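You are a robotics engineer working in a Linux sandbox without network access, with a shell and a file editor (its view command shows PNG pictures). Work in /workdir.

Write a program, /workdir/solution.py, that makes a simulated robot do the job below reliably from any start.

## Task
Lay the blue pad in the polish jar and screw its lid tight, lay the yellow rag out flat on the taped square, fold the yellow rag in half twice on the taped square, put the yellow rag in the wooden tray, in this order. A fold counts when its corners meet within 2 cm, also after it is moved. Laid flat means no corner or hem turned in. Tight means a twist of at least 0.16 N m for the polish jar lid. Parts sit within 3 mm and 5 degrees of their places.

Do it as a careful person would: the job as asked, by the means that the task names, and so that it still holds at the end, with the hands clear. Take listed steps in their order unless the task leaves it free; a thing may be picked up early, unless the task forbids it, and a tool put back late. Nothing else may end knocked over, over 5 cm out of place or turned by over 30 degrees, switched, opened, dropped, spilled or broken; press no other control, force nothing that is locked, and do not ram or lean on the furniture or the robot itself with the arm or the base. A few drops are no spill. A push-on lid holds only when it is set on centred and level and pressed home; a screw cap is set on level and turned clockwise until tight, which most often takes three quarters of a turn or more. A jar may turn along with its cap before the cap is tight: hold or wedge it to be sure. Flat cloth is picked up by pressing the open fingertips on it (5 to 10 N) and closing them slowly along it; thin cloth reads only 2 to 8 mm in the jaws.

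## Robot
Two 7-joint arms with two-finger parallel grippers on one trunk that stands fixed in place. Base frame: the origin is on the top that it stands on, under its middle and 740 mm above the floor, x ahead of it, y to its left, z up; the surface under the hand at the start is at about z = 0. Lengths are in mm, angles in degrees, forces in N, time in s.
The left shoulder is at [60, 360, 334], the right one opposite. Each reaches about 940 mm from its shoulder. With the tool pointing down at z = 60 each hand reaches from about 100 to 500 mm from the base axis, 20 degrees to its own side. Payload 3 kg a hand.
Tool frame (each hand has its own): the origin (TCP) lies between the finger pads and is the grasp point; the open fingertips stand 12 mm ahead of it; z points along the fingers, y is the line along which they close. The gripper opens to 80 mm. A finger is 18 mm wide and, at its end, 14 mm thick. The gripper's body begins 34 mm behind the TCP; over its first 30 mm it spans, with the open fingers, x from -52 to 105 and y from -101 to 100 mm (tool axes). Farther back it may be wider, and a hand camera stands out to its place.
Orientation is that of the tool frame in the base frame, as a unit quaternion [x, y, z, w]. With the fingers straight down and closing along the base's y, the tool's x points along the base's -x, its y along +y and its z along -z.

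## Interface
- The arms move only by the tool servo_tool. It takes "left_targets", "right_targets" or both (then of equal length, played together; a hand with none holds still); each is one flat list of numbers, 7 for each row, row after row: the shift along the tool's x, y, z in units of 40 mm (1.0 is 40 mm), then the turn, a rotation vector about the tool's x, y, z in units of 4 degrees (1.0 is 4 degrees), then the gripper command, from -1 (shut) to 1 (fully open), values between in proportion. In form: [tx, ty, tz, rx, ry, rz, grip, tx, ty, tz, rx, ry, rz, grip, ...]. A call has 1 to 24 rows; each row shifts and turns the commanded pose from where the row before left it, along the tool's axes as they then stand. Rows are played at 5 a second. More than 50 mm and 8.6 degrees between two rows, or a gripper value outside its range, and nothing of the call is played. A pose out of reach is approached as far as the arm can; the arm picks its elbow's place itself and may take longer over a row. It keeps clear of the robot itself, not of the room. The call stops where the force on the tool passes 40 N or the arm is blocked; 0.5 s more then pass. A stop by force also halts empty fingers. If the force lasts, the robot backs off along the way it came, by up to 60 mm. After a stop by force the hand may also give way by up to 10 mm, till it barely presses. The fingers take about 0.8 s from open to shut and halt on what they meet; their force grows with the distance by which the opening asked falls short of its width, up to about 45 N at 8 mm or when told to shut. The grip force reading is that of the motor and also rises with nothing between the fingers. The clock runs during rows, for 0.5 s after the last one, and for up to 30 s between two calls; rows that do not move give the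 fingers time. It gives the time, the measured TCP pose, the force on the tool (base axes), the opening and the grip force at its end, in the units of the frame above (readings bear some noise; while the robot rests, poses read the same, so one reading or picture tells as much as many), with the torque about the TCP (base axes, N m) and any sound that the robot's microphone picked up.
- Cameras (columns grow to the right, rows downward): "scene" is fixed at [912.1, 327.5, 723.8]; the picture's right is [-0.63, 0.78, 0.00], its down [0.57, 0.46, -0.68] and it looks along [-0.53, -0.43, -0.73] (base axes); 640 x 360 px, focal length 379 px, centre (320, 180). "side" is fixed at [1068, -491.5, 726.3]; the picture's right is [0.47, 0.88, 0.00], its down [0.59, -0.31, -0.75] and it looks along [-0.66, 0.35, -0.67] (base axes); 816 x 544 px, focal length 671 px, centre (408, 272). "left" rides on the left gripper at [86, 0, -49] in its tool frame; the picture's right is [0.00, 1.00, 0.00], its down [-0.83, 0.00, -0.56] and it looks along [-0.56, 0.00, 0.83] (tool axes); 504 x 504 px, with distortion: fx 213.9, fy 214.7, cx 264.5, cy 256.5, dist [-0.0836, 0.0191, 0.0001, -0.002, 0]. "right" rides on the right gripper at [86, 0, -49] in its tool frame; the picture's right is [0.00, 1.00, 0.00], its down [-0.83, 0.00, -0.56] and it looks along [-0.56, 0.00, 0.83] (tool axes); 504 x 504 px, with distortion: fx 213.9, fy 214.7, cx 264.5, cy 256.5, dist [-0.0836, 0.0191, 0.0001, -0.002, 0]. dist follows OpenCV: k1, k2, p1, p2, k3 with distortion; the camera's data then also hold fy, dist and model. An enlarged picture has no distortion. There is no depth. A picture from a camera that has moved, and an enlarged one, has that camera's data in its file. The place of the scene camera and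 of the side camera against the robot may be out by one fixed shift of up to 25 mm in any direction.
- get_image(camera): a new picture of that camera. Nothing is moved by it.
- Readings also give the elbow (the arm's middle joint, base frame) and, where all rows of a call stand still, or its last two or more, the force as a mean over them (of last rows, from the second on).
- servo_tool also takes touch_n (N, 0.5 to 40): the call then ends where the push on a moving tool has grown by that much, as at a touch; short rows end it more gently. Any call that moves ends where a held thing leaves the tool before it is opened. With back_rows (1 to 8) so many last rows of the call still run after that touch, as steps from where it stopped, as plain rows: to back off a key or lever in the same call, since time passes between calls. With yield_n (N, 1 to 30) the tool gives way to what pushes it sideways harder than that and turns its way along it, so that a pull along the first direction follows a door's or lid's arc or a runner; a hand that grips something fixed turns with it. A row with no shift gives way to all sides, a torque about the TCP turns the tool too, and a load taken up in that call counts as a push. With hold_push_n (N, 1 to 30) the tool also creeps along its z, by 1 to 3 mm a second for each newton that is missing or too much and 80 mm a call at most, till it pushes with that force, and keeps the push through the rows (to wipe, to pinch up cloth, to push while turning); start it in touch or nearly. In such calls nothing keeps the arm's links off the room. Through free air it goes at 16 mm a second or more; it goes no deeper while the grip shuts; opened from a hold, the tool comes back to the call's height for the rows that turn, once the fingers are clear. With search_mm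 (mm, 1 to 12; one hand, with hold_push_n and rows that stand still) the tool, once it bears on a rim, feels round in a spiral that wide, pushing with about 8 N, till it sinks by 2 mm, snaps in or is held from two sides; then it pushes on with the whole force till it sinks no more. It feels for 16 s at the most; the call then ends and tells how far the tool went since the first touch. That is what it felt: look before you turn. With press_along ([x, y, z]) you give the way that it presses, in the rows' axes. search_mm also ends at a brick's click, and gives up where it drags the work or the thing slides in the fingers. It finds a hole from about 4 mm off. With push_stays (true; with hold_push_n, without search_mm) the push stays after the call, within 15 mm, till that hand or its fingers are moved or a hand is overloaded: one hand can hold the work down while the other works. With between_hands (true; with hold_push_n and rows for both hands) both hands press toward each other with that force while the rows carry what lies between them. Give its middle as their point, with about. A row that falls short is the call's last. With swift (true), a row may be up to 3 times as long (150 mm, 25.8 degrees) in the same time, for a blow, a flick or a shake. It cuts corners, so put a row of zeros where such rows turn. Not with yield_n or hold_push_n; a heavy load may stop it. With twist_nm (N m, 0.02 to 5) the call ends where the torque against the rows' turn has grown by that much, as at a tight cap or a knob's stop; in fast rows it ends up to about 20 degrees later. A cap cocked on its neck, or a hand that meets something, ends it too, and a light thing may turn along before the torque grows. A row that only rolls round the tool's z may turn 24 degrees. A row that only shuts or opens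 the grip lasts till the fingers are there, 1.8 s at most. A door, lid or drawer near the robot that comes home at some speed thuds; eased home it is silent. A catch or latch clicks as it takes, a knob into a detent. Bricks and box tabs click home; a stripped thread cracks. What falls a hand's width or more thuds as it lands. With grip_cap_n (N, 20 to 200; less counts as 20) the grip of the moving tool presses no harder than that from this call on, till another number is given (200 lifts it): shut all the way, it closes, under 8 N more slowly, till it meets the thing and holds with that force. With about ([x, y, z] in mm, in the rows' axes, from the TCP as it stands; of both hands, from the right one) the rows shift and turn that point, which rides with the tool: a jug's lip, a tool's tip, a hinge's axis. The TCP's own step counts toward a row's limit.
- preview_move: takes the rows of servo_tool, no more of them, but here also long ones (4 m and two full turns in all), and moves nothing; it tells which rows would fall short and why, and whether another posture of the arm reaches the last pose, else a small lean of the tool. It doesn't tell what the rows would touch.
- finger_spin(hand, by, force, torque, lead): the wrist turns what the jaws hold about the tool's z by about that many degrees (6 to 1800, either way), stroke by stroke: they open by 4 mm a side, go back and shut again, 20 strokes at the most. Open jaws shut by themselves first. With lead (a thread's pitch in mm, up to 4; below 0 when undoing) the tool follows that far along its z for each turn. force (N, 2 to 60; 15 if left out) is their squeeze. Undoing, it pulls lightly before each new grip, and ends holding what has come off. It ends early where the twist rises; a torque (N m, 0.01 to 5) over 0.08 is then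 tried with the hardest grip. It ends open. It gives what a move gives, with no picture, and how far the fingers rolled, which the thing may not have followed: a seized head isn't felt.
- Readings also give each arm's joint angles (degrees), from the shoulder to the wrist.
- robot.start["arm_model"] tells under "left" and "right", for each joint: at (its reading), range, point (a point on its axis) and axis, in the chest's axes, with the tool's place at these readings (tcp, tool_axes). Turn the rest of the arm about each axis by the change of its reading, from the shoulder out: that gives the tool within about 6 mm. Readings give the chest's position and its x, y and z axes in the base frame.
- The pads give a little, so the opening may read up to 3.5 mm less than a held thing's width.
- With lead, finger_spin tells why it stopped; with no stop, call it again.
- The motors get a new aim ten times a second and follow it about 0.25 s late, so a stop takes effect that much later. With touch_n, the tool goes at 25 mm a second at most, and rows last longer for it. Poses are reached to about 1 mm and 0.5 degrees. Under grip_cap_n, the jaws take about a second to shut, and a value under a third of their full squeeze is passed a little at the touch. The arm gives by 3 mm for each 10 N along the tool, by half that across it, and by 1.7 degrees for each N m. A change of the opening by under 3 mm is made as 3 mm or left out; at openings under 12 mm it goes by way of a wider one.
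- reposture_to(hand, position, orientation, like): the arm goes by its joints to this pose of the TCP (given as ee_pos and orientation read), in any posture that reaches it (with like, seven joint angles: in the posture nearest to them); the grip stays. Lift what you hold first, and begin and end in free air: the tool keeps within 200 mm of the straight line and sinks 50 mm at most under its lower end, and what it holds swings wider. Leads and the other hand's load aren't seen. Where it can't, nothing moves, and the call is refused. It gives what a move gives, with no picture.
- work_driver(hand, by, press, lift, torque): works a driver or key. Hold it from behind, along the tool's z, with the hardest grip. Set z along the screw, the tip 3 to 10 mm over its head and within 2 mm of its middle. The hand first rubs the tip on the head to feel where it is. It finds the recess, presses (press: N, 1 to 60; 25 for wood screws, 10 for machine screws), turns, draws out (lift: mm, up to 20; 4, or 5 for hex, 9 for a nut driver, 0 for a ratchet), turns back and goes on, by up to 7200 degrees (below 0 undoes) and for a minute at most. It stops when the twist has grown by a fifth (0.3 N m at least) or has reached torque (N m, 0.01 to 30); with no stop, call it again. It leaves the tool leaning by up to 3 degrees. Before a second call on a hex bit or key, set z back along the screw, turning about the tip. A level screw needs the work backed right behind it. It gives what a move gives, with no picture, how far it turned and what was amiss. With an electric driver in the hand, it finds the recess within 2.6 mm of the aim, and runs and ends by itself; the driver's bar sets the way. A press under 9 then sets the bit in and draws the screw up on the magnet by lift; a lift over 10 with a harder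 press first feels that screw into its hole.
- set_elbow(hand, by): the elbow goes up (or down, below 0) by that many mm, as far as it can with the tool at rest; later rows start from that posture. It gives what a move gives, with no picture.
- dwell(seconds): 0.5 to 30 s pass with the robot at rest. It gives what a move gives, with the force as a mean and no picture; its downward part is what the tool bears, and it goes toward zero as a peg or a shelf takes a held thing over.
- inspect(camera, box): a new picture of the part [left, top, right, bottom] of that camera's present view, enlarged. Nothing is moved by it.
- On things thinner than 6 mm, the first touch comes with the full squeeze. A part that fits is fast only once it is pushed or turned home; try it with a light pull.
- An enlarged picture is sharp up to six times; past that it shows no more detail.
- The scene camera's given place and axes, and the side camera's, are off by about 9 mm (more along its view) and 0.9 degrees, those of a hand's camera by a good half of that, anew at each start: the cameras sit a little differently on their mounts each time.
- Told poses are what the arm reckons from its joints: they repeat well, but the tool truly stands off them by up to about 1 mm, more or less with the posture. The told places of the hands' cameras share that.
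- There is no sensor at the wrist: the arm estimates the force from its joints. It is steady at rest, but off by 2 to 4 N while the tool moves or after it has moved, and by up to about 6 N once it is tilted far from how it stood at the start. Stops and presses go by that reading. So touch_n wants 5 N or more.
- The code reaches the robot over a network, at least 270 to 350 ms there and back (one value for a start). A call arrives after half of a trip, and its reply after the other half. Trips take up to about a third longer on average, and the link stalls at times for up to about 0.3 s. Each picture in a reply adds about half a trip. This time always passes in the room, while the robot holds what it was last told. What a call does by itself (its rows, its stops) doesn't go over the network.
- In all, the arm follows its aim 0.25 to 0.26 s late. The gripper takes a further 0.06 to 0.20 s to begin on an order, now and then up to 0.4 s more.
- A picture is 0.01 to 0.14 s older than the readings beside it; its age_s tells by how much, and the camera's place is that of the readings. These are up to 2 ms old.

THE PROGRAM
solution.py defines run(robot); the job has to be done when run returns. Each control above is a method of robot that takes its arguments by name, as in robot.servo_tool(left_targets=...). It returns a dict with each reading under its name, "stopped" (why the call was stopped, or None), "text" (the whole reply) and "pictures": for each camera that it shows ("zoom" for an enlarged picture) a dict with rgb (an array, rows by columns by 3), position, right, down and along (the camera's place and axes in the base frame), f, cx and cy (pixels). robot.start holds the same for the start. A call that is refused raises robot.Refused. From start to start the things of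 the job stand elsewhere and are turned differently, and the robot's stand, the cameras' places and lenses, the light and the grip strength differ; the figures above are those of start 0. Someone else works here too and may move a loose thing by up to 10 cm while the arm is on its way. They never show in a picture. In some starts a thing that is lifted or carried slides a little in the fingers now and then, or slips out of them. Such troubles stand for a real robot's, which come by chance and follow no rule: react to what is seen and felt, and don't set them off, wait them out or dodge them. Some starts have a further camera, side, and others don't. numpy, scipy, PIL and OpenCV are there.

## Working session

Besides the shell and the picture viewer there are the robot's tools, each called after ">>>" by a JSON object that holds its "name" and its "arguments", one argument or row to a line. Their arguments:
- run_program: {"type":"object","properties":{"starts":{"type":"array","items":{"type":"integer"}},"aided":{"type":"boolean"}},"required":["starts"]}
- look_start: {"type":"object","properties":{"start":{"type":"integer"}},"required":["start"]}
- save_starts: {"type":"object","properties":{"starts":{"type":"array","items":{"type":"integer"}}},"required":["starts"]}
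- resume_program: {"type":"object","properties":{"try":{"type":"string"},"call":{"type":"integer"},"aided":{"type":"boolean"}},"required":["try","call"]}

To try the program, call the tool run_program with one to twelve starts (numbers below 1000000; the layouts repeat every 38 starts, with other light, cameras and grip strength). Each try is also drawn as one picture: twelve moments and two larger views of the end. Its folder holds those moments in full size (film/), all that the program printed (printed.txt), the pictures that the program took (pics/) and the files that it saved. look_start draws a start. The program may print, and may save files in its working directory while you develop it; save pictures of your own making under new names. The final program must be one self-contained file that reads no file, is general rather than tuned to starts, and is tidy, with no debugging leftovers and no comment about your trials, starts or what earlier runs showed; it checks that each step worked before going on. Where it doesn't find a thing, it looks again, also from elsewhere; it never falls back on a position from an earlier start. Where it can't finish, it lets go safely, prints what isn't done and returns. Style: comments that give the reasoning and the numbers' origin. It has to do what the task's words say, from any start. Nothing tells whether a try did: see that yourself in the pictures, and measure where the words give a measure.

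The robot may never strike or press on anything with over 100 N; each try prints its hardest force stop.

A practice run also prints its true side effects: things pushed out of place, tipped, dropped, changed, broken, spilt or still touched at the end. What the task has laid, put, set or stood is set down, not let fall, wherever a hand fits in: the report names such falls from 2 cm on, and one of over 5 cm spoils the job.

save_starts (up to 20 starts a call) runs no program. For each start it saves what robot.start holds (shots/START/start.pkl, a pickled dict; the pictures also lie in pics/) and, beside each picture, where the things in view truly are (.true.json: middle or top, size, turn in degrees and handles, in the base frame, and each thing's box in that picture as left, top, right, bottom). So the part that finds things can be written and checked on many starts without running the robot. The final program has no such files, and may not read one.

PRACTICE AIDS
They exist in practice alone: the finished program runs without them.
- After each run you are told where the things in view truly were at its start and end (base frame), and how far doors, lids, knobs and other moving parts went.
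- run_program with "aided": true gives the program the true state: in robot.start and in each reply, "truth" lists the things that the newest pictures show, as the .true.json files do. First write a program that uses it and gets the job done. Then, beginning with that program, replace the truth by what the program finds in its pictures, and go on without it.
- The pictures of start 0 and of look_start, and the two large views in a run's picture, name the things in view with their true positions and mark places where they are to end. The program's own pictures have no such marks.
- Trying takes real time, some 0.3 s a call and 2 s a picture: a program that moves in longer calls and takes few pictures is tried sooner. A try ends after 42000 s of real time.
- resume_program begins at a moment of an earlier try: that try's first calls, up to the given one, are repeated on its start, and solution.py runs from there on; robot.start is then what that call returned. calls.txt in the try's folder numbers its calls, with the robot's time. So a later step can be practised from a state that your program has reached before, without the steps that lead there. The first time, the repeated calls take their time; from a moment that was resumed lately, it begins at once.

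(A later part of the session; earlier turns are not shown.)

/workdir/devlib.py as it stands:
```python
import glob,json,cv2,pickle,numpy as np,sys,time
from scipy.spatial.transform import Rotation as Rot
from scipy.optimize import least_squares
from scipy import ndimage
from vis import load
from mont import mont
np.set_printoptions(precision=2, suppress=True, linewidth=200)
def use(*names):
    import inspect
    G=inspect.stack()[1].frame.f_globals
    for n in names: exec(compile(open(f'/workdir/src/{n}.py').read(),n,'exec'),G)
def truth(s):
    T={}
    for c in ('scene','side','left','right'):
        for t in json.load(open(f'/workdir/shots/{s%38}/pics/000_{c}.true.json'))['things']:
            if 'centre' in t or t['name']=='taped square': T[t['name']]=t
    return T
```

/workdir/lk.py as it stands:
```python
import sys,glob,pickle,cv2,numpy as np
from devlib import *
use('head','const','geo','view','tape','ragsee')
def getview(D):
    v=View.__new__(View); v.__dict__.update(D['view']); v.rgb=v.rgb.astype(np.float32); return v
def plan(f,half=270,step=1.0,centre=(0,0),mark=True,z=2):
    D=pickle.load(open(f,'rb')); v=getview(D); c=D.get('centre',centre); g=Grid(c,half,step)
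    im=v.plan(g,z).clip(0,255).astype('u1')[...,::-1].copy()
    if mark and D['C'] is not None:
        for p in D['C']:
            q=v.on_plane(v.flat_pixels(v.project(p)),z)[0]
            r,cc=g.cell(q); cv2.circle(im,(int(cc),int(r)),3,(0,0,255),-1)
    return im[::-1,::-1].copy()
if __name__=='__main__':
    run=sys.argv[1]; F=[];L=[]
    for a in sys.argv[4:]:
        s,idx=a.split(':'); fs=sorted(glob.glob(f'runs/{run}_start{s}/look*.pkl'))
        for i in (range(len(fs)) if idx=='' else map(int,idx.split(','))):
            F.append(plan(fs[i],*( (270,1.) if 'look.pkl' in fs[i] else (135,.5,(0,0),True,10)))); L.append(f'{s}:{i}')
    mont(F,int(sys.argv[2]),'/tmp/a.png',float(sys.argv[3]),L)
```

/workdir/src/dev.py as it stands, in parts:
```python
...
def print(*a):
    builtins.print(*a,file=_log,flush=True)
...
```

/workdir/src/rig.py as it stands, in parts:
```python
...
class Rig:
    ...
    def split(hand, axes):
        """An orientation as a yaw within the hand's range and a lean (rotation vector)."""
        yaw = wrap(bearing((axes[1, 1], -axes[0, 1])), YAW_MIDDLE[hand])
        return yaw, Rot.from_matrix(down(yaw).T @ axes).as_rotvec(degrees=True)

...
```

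```bash
cd /workdir; cat > cl.py <<'E'
import sys,re
# compact log: one line for each step
run=sys.argv[1]
for s in sys.argv[2].split(','):
    print('==',s); out=''
    for l in open(f'runs/{run}_start{s}/log.txt'):
        l=l.strip()
        if l.startswith(('tips','File','^','try:','raise','~')) : continue
        if l.startswith('VAR'): print(l[4:int(sys.argv[3]) if len(sys.argv)>3 else 30]); continue
        if l.startswith('SEEN'):
            m=re.match(r'SEEN (t\d+) (\S+) (s\d+) (A\d+)\S* \| ?(.*)',l); t=m.group(5)
            if t.startswith('C'): t='C'+t[t.index(' top'):].replace(' top ','^')
            t=re.sub(r'^F \S+ ','F',t).replace(' top ','^').replace(' mid','m')
            if out: print(out)
            out=f'{m.group(1)[1:]} {m.group(4)} {m.group(3) if not t.startswith("C") else ""} {t} >'; continue
        if l.startswith('cut'): l='CUT:'+('force' if 'limit' in l else 'arms' if 'other arm' in l else l[8:70])
        if l.startswith('pinch'): l='p('+' '.join(re.findall(r'(?<=z)[\d.]+',l))+' '+' '.join(re.findall(r'w[\d.]+',l))+')'
        if l.startswith('grips'): l='g'+''.join('(%d,%d)'%(round(int(a)/10),round(int(b)/10)) for a,b in re.findall(r'\[(-?\d+),(-?\d+),',l))
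        l=re.sub(r'taut (\d+) F(-?\d+) w\S+ \S+',r'T\1',l)
        out+=' '+l
    print(out)
E
python cl.py 038 38,39,40,41,42,45,46,47,49,51,64,70 30 | cut -c1-200
```

```text
== 38
w0=56 p0=-0.5 slack=2 w1=5
22 A34  C^62 0.29 > g(0,9)(-14,-8) CUT:force CUT:force p(13.5 13.1 w2.8 w2.8) T282 > 2.8 2.8
82 A118 s8 Fz[1,1,3,1]m[-13,-7]^18 0.97 > g(16,14)(16,-17) p(12.3 12.5 w2.4 w2.0) T317 > 2.6 1.8
123 A111 s15 Fz[1,1,24,10]m[27,28]^26 0.90 > g(14,20)(17,-11) p(12.4 12.4 w1.8 w1.8) T325 > 1.8 2.0
160 A107 s9 Fz[33,2,2,1]m[32,-3]^33 0.86 > g(15,17)(17,-14) p(12.2 13.5 w1.8 w3.2) T316 > 1.6 3.2
207 A95  C^39 0.77 > g(-13,15)(16,9) p(12.1 12.3 w3.2 w2.0) T315 > 3.6 1.8
249 A75  C^30 0.60 > shake right [88,-100] p(14.1 w0.0) p(13.9 w2.6) trail w2.4
300 A45  C^34 0.38 > g(-31,7)(-2,-9) p(12.4 14.0 w0.0 w2.8) p(13.9 w2.2) T329 > 2.2 2.8
357 A38  C^41 0.32 > g(-14,14)(1,-18) CUT:force p(12.4 12.4 w2.8 w2.4) T420 > 3.0 2.4
400 A66  C^50 0.53 > g(0,9)(-13,-22) p(12.3 14.3 w2.0 w2.4) T386 > 3.2 2.6
447 A78  C^38 0.63 > g(-17,-1)(-14,-24) CUT:arms CUT:arms CUT:arms
470 A78  C^38 0.63 > shake right [-127,-219] p(14.4 w3.6) trail w3.6
509 A41  C^39 0.35 > g(-28,11)(-6,-6) p(12.0 14.0 w3.2 w4.6) T329 > 3.2 4.0
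547 A65  C^43 0.52 > g(1,10)(2,-18) p(12.2 12.5 w3.4 w2.0) T282 > 2.8 1.8
584 A87  C^39 0.71 > g(10,14)(10,-16) p(13.9 12.4 w3.2 w1.8) T301 > 3.6 1.8 RAG DONE t623
== 39
w0=56 p0=0 slack=4 w1=54 p
23 A34  C^62 0.29 > g(0,10)(-14,-8) CUT:force p(12.9 12.4 w2.7 w2.3) T281 > 2.7 2.3
68 A121 s8 Fz[1,1,11,9]m[-8,-9]^13 0.97 > g(16,14)(17,-17) p(12.9 12.3 w1.6 w2.0) T322 > 1.6 2.0
108 A111 s25 Fz[1,1,29,21]m[12,-9]^29 0.89 > g(17,15)(16,-16) p(11.4 12.3 w1.6 w2.0) T332 > 1.6 2.0
156 A120 s8 Fz[1,1,26,13]m[2,27]^26 0.96 > g(16,18)(17,-13) p(15.4 12.4 w2.0 w0.0) p(13.4 w1.6) T322 > 2.0 1.2
205 A92  C^34 0.73 > shake right [106,149] p(14.1 w2.7) trail w2.7
245 A33  C^34 0.27 > g(-32,12)(-8,-9) p(13.2 14.6 w2.0 w2.0) T359 > 2.0 2.0
289 A111 s21 Fz[1,1,1,32]m[-28,-48]^32 0.88 > shake right [-191,99] CUT:force p(14.4 w2.7) trail w2.7
332 A33  C^52 0.28 > g(-30,12)(-3,-10) p(13.5 15.3 w1.6 w2.3) T421 > 1.6 2.0
379 A66  C^30 0.54 > g(-13,21)(9,-5) CUT:force p(13.4 12.4 w2.3 w2.0) T359 > 2.3 1.6
432 A122 s6 Fz[6,5,1,17]m[3,7]^17 0.97 > g(16,18)(16,-18) p(15.3 12.3 w2.0 w0.0) p(13.2 w2.0) T340 > 2.0 2.0
485 A102  C^37 0.81 > g(11,18)(8,-18) p(14.0 12.4 w2.3 w1.6) T372 > 2.3 2.0
527 A106  C^19 0.85 > g(13,18)(14,-17) p(14.1 12.4 w1.6 w2.0) T371 > 2.0 2.0
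569 A120 s16 Fz[1,5,29,15]m[0,8]^32 0.95 > shake right [152,146] p(14.1 w2.7) trail w2.7
609 A34  C^44 0.29 > g(-31,14)(-5,-11) p(13.4 13.7 w2.3 w2.3) T397 > 2.3 2.3 RAG DONE t648
== 40
w0=56 p0=1 slack=2 w1=62 p
21 A34  C^62 0.29 > g(0,10)(-14,-8) CUT:force CUT:force CUT:force p(12.8 12.2 w2.5 w2.1) T302 > 2.5 2.1
66 A119 s14 Fz[1,1,1,1]m[-12,-7]^17 0.97 > g(17,14)(16,-17) p(11.9 12.1 w1.9 w1.9) T330 > 1.5 1.9
105 A124 s3 Fz[1,1,1,1]m[9,9]^6 1.00 > p(13.8 13.9 w2.5 w2.9)
144 A62 s4 H far[-3,-1] near[-3,-5]^14 > p(13.6 w4.2) G w4.2 5.7 f3 n-1 sk-1 CUT:reach left hand out of reach, approached as far as the arm can
191 A33 s5 Q u[12,0,-2,0] v[-4,0,-2,-7] max 14 z[1,1,5,6]^28 > p(16.2 w7.1) towed Q u[12,0,-2,0] v[-4,0,-2,-8] max 14 z[1,1,5,6] top 36
225 A33 s2 Q u[7,0,1,1] v[-3,0,-3,-5] max 8 z[7,7,11,13]^24 >
230 A11 s7 Q u[-3,0,-3,-5] v[-7,0,-1,-1] max 8 z[7,7,11,13]^24 >
233 A34 s1 Q u[-3,0,-3,-5] v[-7,0,-1,-1] max 8 z[7,7,11,13]^24 > shake right [-64,-432] p(24.3 w2.1) trail w1.9
270 A47  C^47 0.39 > g(-28,9)(-1,-12) CUT:force p(12.1 12.1 w2.7 w2.1) T410 > 2.9 2.1
312 A56  C^62 0.45 > g(-20,14)(4,-2) CUT:force p(15.0 12.3 w0.0 w1.9) p(14.8 w2.9) T344 > 2.9 2.1
370 A112 s34 Fz[1,1,1,1]m[0,1]^34 0.91 > g(11,21)(18,-13) p(12.2 12.1 w1.7 w10.5) T387 > 1.7 0.0
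421 A50  C^46 0.47 > shake right [170,283] CUT:force p(38.7 w1.9) trail w1.9
460 A56  C^36 0.47 > g(-29,10)(3,8) p(12.1 14.9 w0.0 w2.3) p(14.0 w2.5) T363 > 3.4 2.5
525 A67  C^42 0.53 > g(-16,13)(4,-8) p(12.3 14.3 w2.1 w3.8) T385 > 2.1 3.4
573 A54  C^49 0.43 > shake left [-173,-187] p(15.2 w6.9) CUT:arms trail w4.6
605 A41  C^68 0.32 > shake left [-217,-218] p(14.5 w3.6) CUT:arms trail w3.4 RAG DONE t635
== 41
w0=56 p0=-0.5 slack=4 w1=6
22 A33  C^62 0.29 > g(0,9)(-14,-8) CUT:force p(13.4 13.7 w3.1 w0.0) CUT:force CUT:force p(14.0 w3.4) T268 > 3.1 3.6
88 A116 s23 Fz[1,1,7,14]m[-24,-23]^23 0.94 > g(-20,-16)(14,-18) p(12.4 12.2 w1.2 w2.4) T364 > 1.2 2.4
129 A122 s7 Fz[1,3,3,1]m[8,-5]^10 0.98 > g(17,17)(16,-18) p(12.2 13.7 w0.0 w2.4) p(13.3 w2.4) T346 > 2.4 2.4
185 A89  C^31 0.72 > g(8,19)(12,-16) p(12.3 12.4 w1.9 w1.9) T365 > 1.9 1.9
228 A107 s15 Fz[1,1,10,9]m[28,5]^18 0.87 > g(13,18)(14,-17) p(13.5 12.5 w2.4 w1.9) T360 > 2.4 1.9
275 A102  C^33 0.82 > g(8,22)(14,-13) p(12.3 13.6 w1.9 w2.6) T359 > 1.9 2.6
318 A109 s15 Fz[1,1,2,9]m[11,-19]^19 0.88 > g(13,17)(13,-18) CUT:force p(12.2 13.3 w1.9 w2.4) T372 > 1.9 2.9
373 A93  C^33 0.74 > shake right [110,-182] p(13.8 w2.6) trail w2.6
409 A53  C^37 0.44 > g(-28,10)(-12,-5) CUT:reach left hand out of reach, approached as far as the arm can CUT:reach left hand out of reach, approached as far as the arm can CUT:force p(12.3 14.6 w2.6 
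473 A56  C^60 0.45 > g(-3,12)(18,-13) p(12.3 12.3 w0.0 w2.9) p(12.1 w1.9) T375 LOST trail w2.4
530 A36  C^36 0.31 > shake right [115,16] p(13.6 w2.9) trail w2.9
565 A47  C^37 0.39 > g(-24,10)(4,-5) p(15.1 12.6 w2.9 w1.9) T360 > 2.9 1.9
609 A18  C^68 0.17 > shake right [-85,39] p(17.2 w4.3) trail w3.8 RAG DONE t641
== 42
w0=56 p0=0 slack=2 w1=54 p
22 A33  C^62 0.29 > g(0,9)(-14,-8) CUT:force p(13.8 12.7 w2.7 w2.3) T297 > 2.7 2.3
77 A122 s4 Fz[1,1,1,1]m[-3,-3]^6 0.99 > g(17,14)(17,-17) p(12.6 12.6 w1.7 w1.9) T331 > 1.7 1.7
115 A124 s3 Fz[3,1,1,3]m[5,11]^4 1.00 > p(14.3 14.0 w2.9 w2.9)
155 A63 s3 H far[-1,-4] near[-1,-3]^11 > p(14.4 w3.4) G w3.4 5.5 f1 n0 sk1
197 A32 s3 Q u[8,0,-5,-3] v[-7,0,-5,-9] max 13 z[1,2,4,6]^19 > p(15.5 w6.7) towed Q u[8,0,-5,-2] v[-7,0,-6,-9] max 13 z[1,2,4,7] top 38
230 A33 s3 Q u[2,0,-4,-2] v[-5,0,-6,-8] max 10 z[7,8,10,14]^24 >
235 A7 s6 Q u[-5,0,-6,-8] v[-2,0,4,3] max 10 z[7,8,10,14]^24 >
239 A34 s4 Q u[-5,0,-6,-8] v[-2,0,4,3] max 10 z[7,8,10,14]^24 > shake right [-11,-447] CUT:force CUT:force p(50.6 w0.0) CUT:force CUT:force p(51.8 w0.0) CUT:force CUT:force CUT:force p(52.1 w0.0) shak
316 A46  C^42 0.37 > g(-24,11)(0,-15) p(14.2 14.2 w3.0 w12.0) T422 > 2.7 12.2
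358 A64  C^30 0.52 > g(-18,22)(2,-2) p(12.5 13.9 w1.7 w2.3) T360 > 1.7 1.9
400 A40  C^47 0.34 > g(-15,10)(-13,-22) CUT:force p(12.5 12.4 w2.3 w4.8) T350 > 2.3 1.9
445 A43  C^34 0.37 > shake right [93,-154] p(14.0 w4.2) trail w4.2
486 A32  C^34 0.27 > g(-30,9)(1,-4) CUT:force p(12.2 12.2 w4.4 w2.5) T384 > 4.0 2.3
533 A30  C^52 0.26 > g(-6,19)(-8,-9) p(14.4 12.5 w2.3 w2.3) T420 > 2.3 2.1
585 A38  C^31 0.33 > g(2,-7)(-10,-22) CUT:force CUT:force p(38.6 53.3 w0.0 w0.0) CUT:force CUT:force p(15.1 18.5 w2.5 w8.2) T270 > 2.5 8.2 RAG DONE t642
== 45
w0=56 p0=1 slack=4 w1=54 p
22 A33  C^62 0.29 > g(0,9)(-14,-8) p(13.3 12.2 w2.8 w1.8) T301 > 2.8 1.8
65 A120 s5 Fz[1,1,20,3]m[3,6]^20 0.97 > g(16,17)(20,-13) p(13.7 12.5 w1.8 w1.6) T316 > 1.2 1.6
113 A124 s3 Fz[1,1,2,1]m[14,12]^5 0.99 > p(14.1 14.1 w2.5 w2.5)
147 A63 s3 H far[-1,-5] near[-1,-2]^13 > p(14.4 w4.9) G w4.9 4.3 f4 n0 sk2
189 A32 s3 Q u[13,0,-3,1] v[-11,0,-5,-8] max 17 z[1,2,3,5]^20 > p(15.9 w4.2) towed Q u[14,0,-2,1] v[-11,0,-4,-8] max 17 z[1,2,3,4] top 37
222 A32 s9 Q u[2,0,-3,74] v[-6,0,-7,-12] max 77 z[7,8,9,18]^47 >
228 A8 s5 Q u[-6,0,-7,-16] v[-2,0,3,-73] max 77 z[7,8,9,18]^47 >
232 A33 s13 Q u[-6,0,-7,-16] v[-2,0,3,-73] max 77 z[7,8,9,18]^47 > shake right [29,-436] p(25.0 w2.4) trail w2.4
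271 A47  C^43 0.39 > g(-28,9)(2,-8) CUT:force p(12.4 12.3 w2.3 w2.5) T400 > 2.2 2.5
325 A81  C^36 0.65 > g(-15,22)(10,-2) p(14.2 12.3 w1.9 w1.2) T419 > 1.9 1.2
368 A68  C^36 0.54 > g(-18,18)(7,0) p(14.0 12.4 w3.1 w2.3) T350 > 3.2 2.9
418 A68  C^48 0.55 > shake right [141,-14] p(13.8 w2.2) trail w2.0
457 A35  C^44 0.29 > g(-29,11)(0,-10) CUT:force CUT:force p(12.5 12.4 w0.0 w2.8) CUT:force p(12.4 w1.9) T420 > 1.7 2.8
529 A90  C^32 0.71 > g(-16,20)(10,7) CUT:force CUT:force p(12.4 12.4 w1.9 w0.2) p(13.8 w3.1) T294 > 2.0 3.1
591 A78  C^42 0.62 > g(8,9)(9,-17) p(14.3 12.4 w3.2 w1.2) T272 > 3.4 1.2 RAG DONE t629
== 46
w0=46 p0=-0.5 slack=2 w1=6
22 A34  C^62 0.29 > g(0,9)(-14,-8) CUT:force p(12.8 15.4 w3.6 w0.0) CUT:force CUT:force p(14.8 w3.0) T279 > 4.0 3.3
86 A115 s31 Fz[1,1,18,2]m[-17,-23]^20 0.92 > g(16,13)(15,-18) p(13.9 13.6 w0.0 w1.7) p(14.1 w2.0) T298 > 2.0 1.7
135 A102  C^34 0.82 > g(11,22)(17,-9) p(12.5 12.6 w1.7 w1.3) T327 > 1.7 1.0
177 A124 s7 Fz[9,1,4,3]m[-13,13]^10 1.00 > g(14,19)(18,-12) p(12.4 13.7 w1.7 w1.7) T321 > 1.0 1.7
220 A106  C^27 0.85 > shake right [97,-186] p(14.1 w2.0) trail w1.7
254 A60  C^36 0.50 > g(-25,10)(-4,-11) p(12.4 13.2 w2.6 w2.3) T333 > 3.0 2.3
301 A105  C^22 0.85 > shake right [134,78] p(13.6 w3.0) trail w3.0
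338 A41  C^52 0.35 > g(0,7)(-9,-10) CUT:force p(13.8 14.8 w1.7 w2.0) CUT:reach left hand out of reach, approached as far as the arm can T184 LOST trail w2.0
379 A48  C^38 0.39 > g(-26,10)(-4,-10) p(13.8 13.5 w2.0 w2.0) T312 > 2.0 1.7
420 A122 s8 Fz[1,18,1,9]m[-20,9]^18 0.98 > g(14,18)(13,-17) p(12.2 12.2 w1.7 w2.0) T366 > 1.7 1.7
461 A109 s11 Fz[7,8,7,1]m[22,0]^20 0.86 > g(14,18)(13,-18) p(12.3 13.8 w2.0 w1.7) T367 > 1.7 1.7
506 A122 s5 Fz[2,13,5,5]m[-15,5]^13 1.00 > g(14,18)(14,-18) p(12.3 13.3 w1.7 w2.6) T381 > 2.0 3.0
556 A98  C^30 0.81 > g(12,16)(12,-19) p(12.4 13.8 w1.7 w0.0) p(13.8 w3.0) T341 > 1.7 0.0
611 A97  C^25 0.79 > g(17,14)(-12,-1) p(13.8 14.2 w2.6 w1.3) T423 > 2.3 1.3 RAG DONE t655
== 47
w0=46 p0=0 slack=4 w1=62 p
22 A34  C^62 0.29 > g(0,10)(-14,-8) p(12.3 13.9 w2.9 w0.0) CUT:force CUT:force p(15.1 w2.4) T270 > 2.9 2.4
84 A115 s33 Fz[1,1,15,1]m[-22,-19]^20 0.92 > g(16,12)(14,-19) p(13.5 14.0 w0.0 w1.8) p(13.8 w5.1) T302 > 2.2 1.8
138 A122 s8 Fz[1,3,5,1]m[-21,36]^7 0.98 > g(14,20)(17,-11) CUT:force CUT:force p(28.7 12.8 w0.0 w1.3) p(14.0 w3.1) T319 > 3.1 1.1
192 A98  C^43 0.79 > g(-19,9)(14,-10) p(14.1 12.8 w3.7 w2.0) T422 > 3.7 1.8
242 A63  C^37 0.51 > shake right [-211,192] p(16.3 w2.6) trail w2.6
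281 A33  C^28 0.29 > g(-29,10)(0,-12) p(12.2 12.6 w2.0 w2.4) T422 > 2.0 2.4
325 A32  C^31 0.29 > g(-12,21)(0,-7) p(12.2 13.9 w2.4 w1.8) T320 > 2.4 1.1
367 A94  C^35 0.77 > g(12,17)(14,-14) p(12.3 12.8 w1.5 w2.9) T327 > 1.1 2.0
409 A124 s3 Fz[9,1,19,7]m[2,9]^19 0.99 > p(14.1 14.4 w2.4 w2.4)
446 A63 s3 H far[-2,-4] near[-20,-20]^13 > p(14.4 w4.8) G w4.8 4.6 f2 n-14 sk6
489 A32 s3 Q u[9,0,-5,-3] v[-7,0,-5,-7] max 18 z[1,1,1,15]^19 > p(16.2 w4.4) towed Q u[10,0,-3,-3] v[-6,0,-5,-6] max 19 z[1,1,1,16] top 38
521 A32 s13 Q u[0,0,11,72] v[-5,0,-5,-13] max 74 z[7,9,8,21]^42 >
526 A10 s18 Q u[-5,0,-5,-13] v[0,0,-11,-72] max 74 z[7,9,8,21]^42 >
530 A33 s8 Q u[-5,0,-5,-13] v[0,0,-11,-72] max 74 z[7,9,8,21]^42 > shake right [-41,-294] p(23.9 w0.0) p(23.4 w4.2) trail w3.3
579 A33  C^50 0.28 > g(-27,12)(0,5) p(15.3 12.7 w2.9 w0.0) p(13.9 w2.2) T321 > 2.6 2.2 RAG DONE t637
== 49
w0=46 p0=1 slack=2 w1=54 p
22 A34  C^62 0.29 > g(0,9)(-14,-8) CUT:force p(13.3 14.0 w3.7 w0.0) p(14.2 w2.5) CUT:arms T289 > 4.4 2.8
91 A112 s26 Fz[1,1,19,1]m[20,-18]^32 0.90 > g(20,12)(18,-18) p(13.8 13.6 w0.0 w3.0) p(13.8 w0.0) p(13.9 w0.7)
150 A116 s8 Fz[1,1,8,1]m[34,-16]^15 0.93 > g(-16,-14)(18,-19) p(12.4 12.5 w1.6 w2.5) CUT:arms T352 > 1.4 2.5
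188 A107  C^23 0.85 > g(20,17)(19,-18) p(13.4 13.5 w1.8 w2.1) T359 > 2.1 1.8
226 A123 s10 Fz[6,1,6,9]m[-15,-8]^9 0.99 > g(12,18)(16,-17) p(13.8 12.4 w2.3 w1.6) T358 > 2.3 1.6
264 A101  C^38 0.81 > g(-11,-17)(16,-13) p(12.9 12.4 w2.3 w1.4) CUT:arms T241 LOST trail w1.4
308 A39  C^46 0.33 > shake right [-214,77] p(13.9 w3.0) trail w3.0
345 A49  C^39 0.41 > g(-28,10)(2,-6) CUT:reach left hand out of reach, approached as far as the arm can CUT:force CUT:force p(12.3 14.3 w1.8 w3.0) T398 > 1.8 3.0
412 A31  C^57 0.27 > g(-18,-5)(-8,-27) CUT:force p(12.3 12.4 w1.8 w1.8) CUT:arms T239 LOST trail w1.8
467 A45  C^36 0.38 > g(-24,10)(-13,-6) CUT:arms CUT:arms CUT:arms
488 A45  C^36 0.38 > shake right [81,37] p(15.2 w2.8) trail w2.8
524 A43  C^56 0.35 > g(-27,13)(-7,-12) CUT:force p(13.4 13.8 w1.8 w3.0) T423 > 1.8 2.8
573 A59  C^44 0.47 > g(-16,21)(7,-3) CUT:force p(12.6 13.6 w1.8 w2.8) T362 > 1.8 3.5
621 A101  C^31 0.80 > g(-15,-7)(12,-14) p(14.3 13.8 w4.1 w1.8) T299 > 4.1 1.8 RAG DONE t661
== 51
w0=46 p0=-0.5 slack=4 w1=5
22 A34  C^62 0.29 > g(0,9)(-14,-8) CUT:force p(13.9 15.4 w4.0 w0.0) CUT:force CUT:force CUT:force CUT:force p(13.8 w2.4) T287 > 1.8 2.4
96 A107 s20 Fz[1,1,1,1]m[-4,-52]^41 0.88 > g(18,8)(13,-22) p(13.6 12.0 w0.0 w2.0) p(14.0 w2.2) T290 > 2.0 2.0
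148 A105  C^22 0.85 > g(-14,-11)(15,-9) p(13.6 13.2 w3.3 w0.0) p(13.8 w2.2) T295 > 3.5 2.2
211 A105  C^11 0.85 > g(-20,-14)(11,-17) p(13.7 12.1 w2.4 w0.0) p(13.4 w2.9) T306 > 2.4 3.1
273 A122 s5 Fz[1,1,1,2]m[-3,8]^5 0.99 > p(14.2 13.8 w2.4 w2.4)
314 A63 s6 H far[3,-5] near[4,2]^11 > p(14.3 w5.7) G w5.7 5.7 f0 n4 sk-1 CUT:reach left hand out of reach, approached as far as the arm can
359 A32 s2 Q u[8,0,-2,2] v[-6,0,-8,-3] max 11 z[1,3,7,8]^18 > p(15.7 w4.6) towed Q u[7,0,-2,3] v[-6,0,-8,-3] max 11 z[1,3,7,8] top 34
392 A32 s4 Q u[1,0,-3,1] v[-4,0,-9,-5] max 10 z[7,8,13,14]^24 >
397 A7 s5 Q u[-4,0,-8,-5] v[0,0,4,0] max 10 z[7,8,13,14]^24 >
400 A33 s6 Q u[-4,0,-8,-5] v[0,0,4,0] max 10 z[7,8,13,14]^24 > shake right [-46,-439] p(33.4 w0.0) CUT:force CUT:force p(51.6 w0.0) CUT:force CUT:force p(51.8 w0.0) shake right [-22,-302] p(23.0 w2.4)
477 A53  C^42 0.43 > g(-4,7)(-1,-18) CUT:force CUT:force p(48.0 51.9 w0.0 w0.0) p(15.1 14.2 w2.9 w2.2) T289 > 3.3 2.2
529 A65  C^48 0.52 > g(-18,16)(6,-10) p(12.2 13.8 w1.3 w0.0) p(14.0 w0.9) T423 > 1.3 0.9
596 A51  C^68 0.38 > shake right [-165,208] p(14.8 w2.9) trail w2.9 RAG DONE t635
== 64
w0=46 p0=0 slack=2 w1=62 p
23 A34  C^62 0.29 > g(0,9)(-14,-8) CUT:force p(12.3 14.2 w2.7 w0.0) CUT:force CUT:force CUT:force p(14.1 w2.5) T275 > 2.7 2.3
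99 A110 s15 Fz[1,1,17,1]m[-13,-7]^29 0.88 > g(16,12)(13,-19) p(13.7 13.3 w1.4 w1.8) T312 > 1.4 1.6
142 A105  C^18 0.84 > g(14,20)(16,-11) p(31.6 13.5 w0.0 w1.1) p(13.7 w2.2) T423 > 2.2 1.1
204 A40  C^35 0.33 > shake right [108,117] p(14.7 w0.0) p(14.8 w2.5) trail w2.3
256 A44  C^41 0.36 > g(-28,9)(-7,-6) CUT:force p(12.5 14.0 w1.8 w2.9) T313 > 1.6 2.9
303 A122 s7 Fz[1,5,1,7]m[8,-15]^10 0.98 > g(19,14)(18,-17) p(13.7 13.7 w2.2 w0.0) p(13.8 w0.0) p(13.8 w4.3) T296 > 2.2 2.5
369 A94  C^37 0.76 > g(10,12)(11,-19) p(12.3 13.4 w0.0 w1.6) p(13.9 w2.3) T303 > 2.5 1.6
422 A103  C^41 0.82 > g(13,15)(12,-16) p(12.3 12.4 w2.3 w1.1) T323 > 2.5 1.1
471 A125 s4 Fz[1,3,1,2]m[8,-3]^9 1.00 > p(13.8 14.1 w2.2 w3.1) CUT:arms
522 A59 s13 H far[0,-38] near[-2,-6]^27 > shake right [-153,-30] CUT:force p(15.0 w2.7) trail w2.5
563 A50 s50 H far[-37,-14] near[-2,18]^32 > g(-31,11)(-3,-11) CUT:force p(12.4 14.1 w1.1 w2.3) T373 > 1.1 2.5
612 A123 s8 Fz[4,1,6,6]m[15,0]^11 0.99 > g(19,16)(15,-20) p(12.3 13.2 w2.3 w1.4) T365 > 2.3 1.4 RAG DONE t648
== 70
w0=46 p0=1 slack=4 w1=62 p
24 A32  C^62 0.29 > g(0,10)(-14,-8) CUT:force p(12.9 13.7 w3.1 w2.2) T375 LOST trail w2.8
86 A49  C^33 0.41 > g(-27,9)(19,10) p(12.3 13.9 w2.5 w2.5) T421 > 2.5 2.5
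129 A54  C^35 0.46 > g(7,3)(-15,-22) CUT:force p(13.5 12.2 w2.5 w2.8) T361 > 3.4 2.8
180 A110 s11 Fz[10,1,4,3]m[0,-16]^19 0.89 > g(14,16)(10,-19) p(12.2 13.8 w1.6 w1.9) T364 > 1.6 1.9
219 A124 s6 Fz[5,9,6,4]m[0,-19]^9 1.00 > p(13.9 14.0 w3.1 w2.8) CUT:arms
270 A63 s3 H far[2,-6] near[0,-2]^10 > p(14.2 w5.0) G w5.0 6.2 f-2 n2 sk2 CUT:arms
312 A32 s2 Q u[4,0,-4,-4] v[-4,0,-2,0] max 14 z[1,5,7,13]^16 > p(16.0 w4.3) towed Q u[4,0,-5,-5] v[-5,0,-3,1] max 14 z[1,4,5,11] top 31
344 A33 s4 Q u[3,0,-2,-3] v[-6,0,-5,-1] max 13 z[7,11,13,19]^23 >
351 A6 s4 Q u[-6,0,-5,-1] v[-2,0,3,3] max 13 z[7,11,13,19]^23 >
354 A33 s3 Q u[-6,0,-5,-1] v[-2,0,3,3] max 13 z[7,11,13,19]^23 > shake right [-40,-431] p(24.4 w2.2) trail w2.2
396 A56  C^35 0.45 > g(-25,11)(6,-6) p(16.5 13.4 w6.2 w2.2) T407 > 4.7 2.8
441 A48  C^49 0.39 > g(-7,15)(0,-6) CUT:force p(14.2 12.3 w1.9 w2.8) CUT:arms T241 > 1.6 1.6 CUT:arms
487 A70  C^43 0.57 > g(-16,12)(11,-5) p(12.3 13.8 w0.0 w1.9) p(13.7 w3.4) T390 > 4.7 1.9
544 A46  C^56 0.37 > shake right [-138,237] p(15.7 w3.1) trail w3.1
583 A47  C^52 0.40 > g(-29,-5)(2,0) CUT:arms CUT:arms CUT:arms CUT:arms
601 A47  C^52 0.40 > g(-29,-5)(2,0) CUT:arms CUT:arms CUT:arms CUT:arms
620 A47  C^52 0.40 > shake left [-317,77] p(15.5 w0.0) p(16.0 w0.0) p(16.0 w2.8) trail w2.5 RAG DONE t676
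```

```bash
cd /workdir && python lk.py 038 5 0.58 38:1,2,3,4,5 39:1,2,3,4,10 41:2,3,4,5,6 46:2,3,4,9,10
```

```text
(no output)
```

View /tmp/a.png

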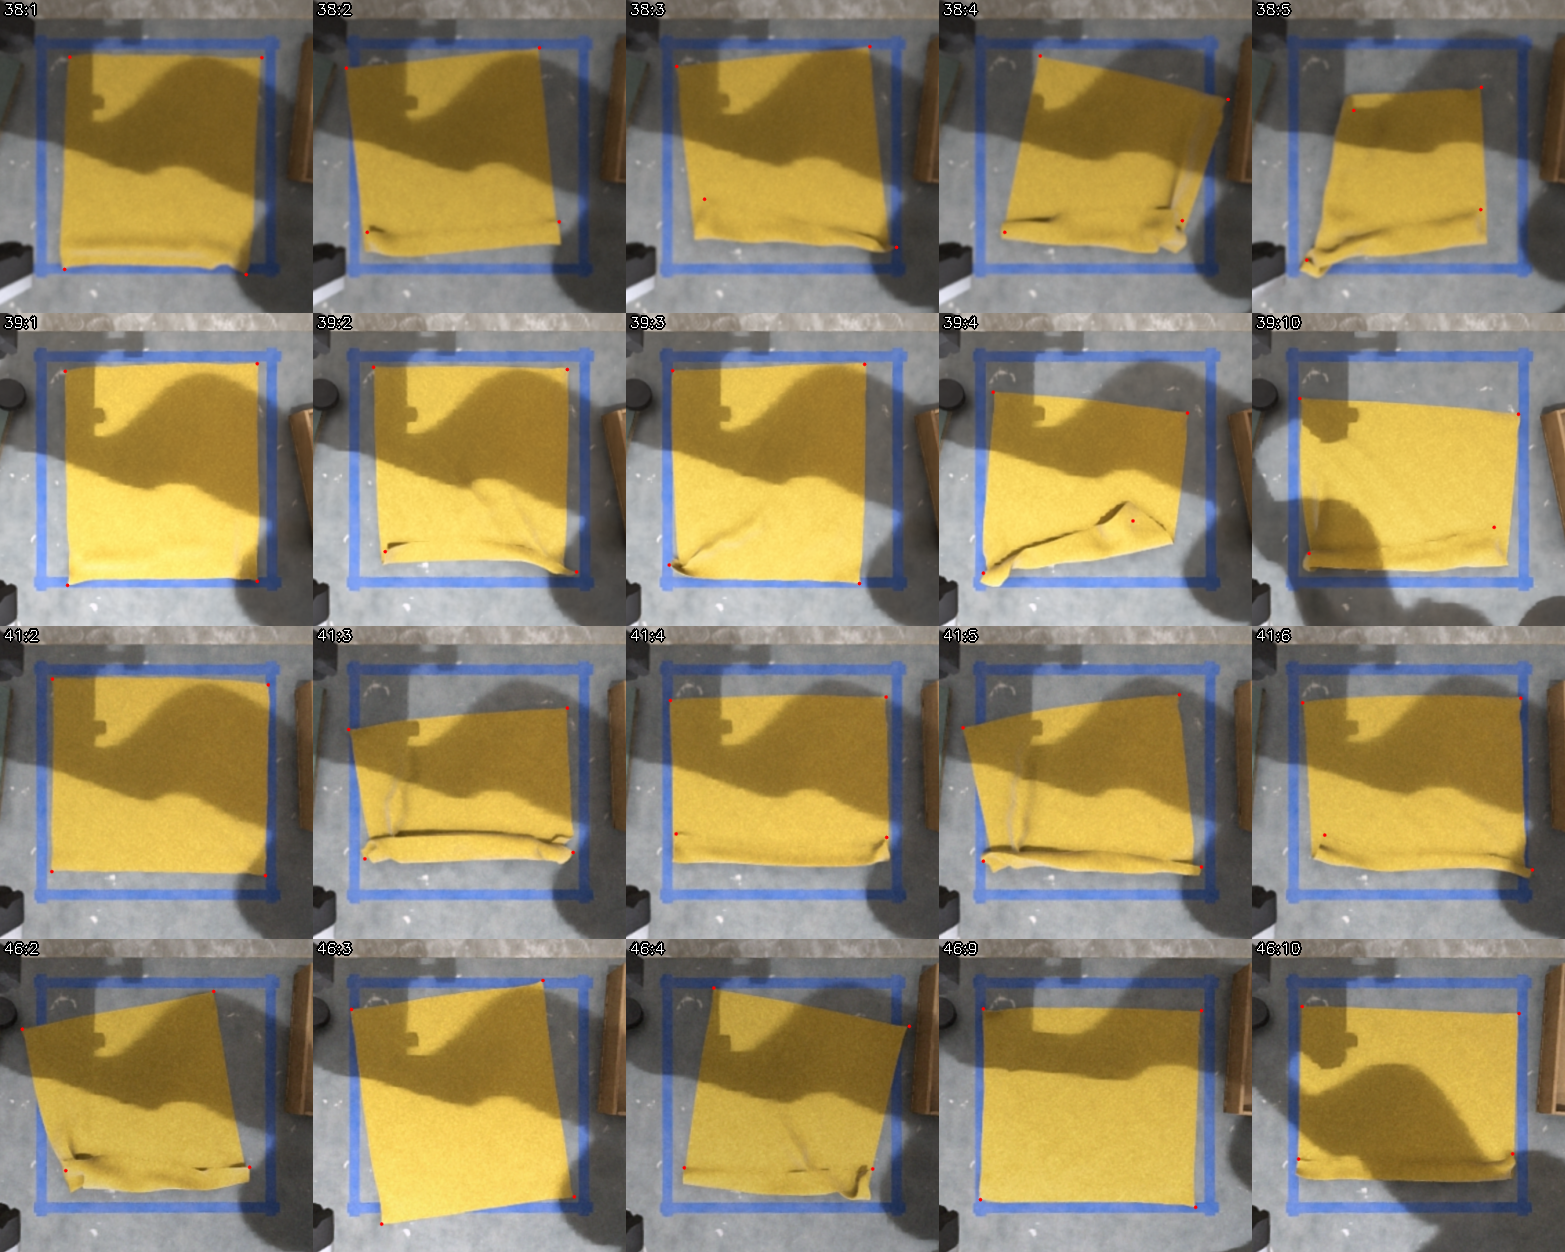

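```bash
cd /workdir && grep -h "cut" runs/038_start*/log.txt | grep "its limit" | sed -E 's/.*stopped in (row [0-9]+) \((\w+) hand\).*/\1/' | sort | uniq -c | sort -k3n | tr '\n' ';'; echo; grep -A1 "its limit" runs/038_start{38,39,40,42}/log.txt | grep -E "cut|pinch" | head -12 | sed -E 's/.*log.txt.//; s/: the force.*comma//' | cut -c1-150; head -40 runs/038_start39/calls.txt | tail -22 | cut -c1-150; for s in 40 49 51 64 70; do grep "out of reach" runs/038_start$s/log.txt | sed -E 's/out of reach, approached as far as the arm can: //' | head -4 | cut -c1-200; done
```

```text
      9 row 2;      6 row 3;     14 row 4;      5 row 5;     10 row 6;     12 row 7;      7 row 8;      2 row 9;      2 row 10;      3 row 12;      1 row 13;      2 row 14;
    cut 36 stopped in row 3 (right hand)nded pose is now the me [35,38,8,117,-12,26,-116] [24,18,-5,165,-30,-3,-4]
    cut 43 stopped in row 14 (right hand)nded pose is now the m [35,38,8,117,-12,26,-116] [23,18,-4,164,-30,-3,-4]
   pinch l z13.5 F10 r z13.1 F9 >15.2 F0 15.1 F3 w2.8 w2.8
    cut 369 stopped in row 4 (left hand)nded pose is now the mea [56,26,-3,143,6,11,-68] [-36,31,31,143,-58,18,-82]
   pinch l z12.4 F9 r z12.4 F7 >13.9 F1 13.5 F0 w2.8 w2.4
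    cut 39 stopped in row 8 (right hand)nded pose is now the me [39,38,4,116,-6,26,-116] [26,18,-5,165,-24,-4,-6]
   pinch l z12.9 F8 r z12.4 F5 >13.8 F0 13.3 F3 w2.7 w2.3
    cut 298 stopped in row 2 (right hand)nded pose is now the me [20,25,23,150,-55,12,-32]
   pinch r z14.4 F1 >14.3 F2 w2.7
    cut 393 stopped in row 7 (left hand)nded pose is now the mea [138,-78,-110,143,-99,69,40] [-34,51,49,121,-65,41,-115]
   pinch l z13.4 F9 r z12.4 F6 >14.3 F-1 13.3 F1 w2.3 w2.0
    cut 35 stopped in row 8 (right hand)nded pose is now the me [36,38,6,117,-9,25,-106] [26,18,-5,165,-26,-4,-3]
19 35.9 s servo_tool
20 39.5 s servo_tool
21 44.6 s servo_tool
22 47.1 s servo_tool
23 51.7 s servo_tool
24 55.2 s servo_tool
25 60.9 s servo_tool
26 63.5 s servo_tool
27 66.1 s servo_tool
28 68.7 s servo_tool
29 69.1 s get_image
30 73.0 s servo_tool
31 76.7 s servo_tool
32 79.6 s servo_tool
33 81.9 s servo_tool
34 85.8 s servo_tool
35 87.5 s servo_tool
36 91.3 s servo_tool
37 94.0 s servo_tool
38 99.7 s servo_tool
39 102.2 s servo_tool
40 105.8 s servo_tool
    cut 187 reach left hand row 4 (row 4: joint 2 at its end (1 is at the shoulder); short by 10.0 mm and 0.0 degr [14,96,84,26,-67,105,-48] [-19,63,46,82,-31,81,-57]
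    cut 597 reach left hand row 7 (row 7: the arm would meet the other arm; short by 8.0 mm and 0.0 degrees) [27,69,76,74,-66,84,-24]
    cut 631 reach left hand row 8 (row 8: the arm would meet the other arm; short by 18.0 mm and 0.0 degrees) [34,69,76,68,-65,86,-18]
    cut 85 reach left hand row 4 (row 4: the arm would meet the other arm; short by 5.0 mm and 0.0 degrees) [-2,31,54,128,-24,62,25] [-57,-45,93,160,44,58,-56]
    cut 183 reach left hand row 5 (row 5: the arm would meet the other arm; short by 11.0 mm and 1.0 degrees) [-114,-18,162,130,8,57,-3] [-67,-40,95,158,38,52,-57]
    cut 285 reach left hand row 8 (row 8: the arm would meet the other arm; short by 15.0 mm and 3.0 degrees) [79,27,-21,108,13,48,74] [-108,-27,114,127,35,47,-123]
    cut 350 reach left hand row 7 (row 7: the arm would meet the robot's body; short by 38.0 mm and 2.0 degrees) [164,98,-101,161,82,102,-43]
    cut 355 reach left hand row 4 (row 4: the arm is stretched; short by 7.0 mm and 0.0 degrees) [16,91,66,26,-49,102,-50] [-20,64,48,83,-33,82,-56]
    cut 506 reach left hand row 3 (row 3: the arm would meet the other arm; short by 21.0 mm and 3.0 degrees) [-39,8,90,149,-14,32,52] [-112,-31,140,110,21,43,-141]
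    cut 256 reach left hand row 2 (row 2: the arm would meet the other arm; short by 22.0 mm and 4.0 degrees) [37,6,17,144,-3,30,50] [-126,-27,155,112,12,40,-144]
    cut 309 reach left hand row 3 (row 3: the arm would meet the other arm; short by 10.0 mm and 0.0 degrees) [14,89,64,37,-46,96,-44] [4,44,8,97,0,69,-79]
    cut 481 reach right hand row 4 (row 4: the arm would meet the other arm; short by 9.0 mm and 1.0 degrees) [-4,60,67,105,-46,82,38] [23,2,-9,154,-17,48,-17]
    cut 485 reach left hand row 7 (row 7: the arm would meet the other arm; short by 13.0 mm and 0.0 degrees) [-10,78,86,103,-60,101,48] [23,-8,-9,154,-16,57,-19]
```

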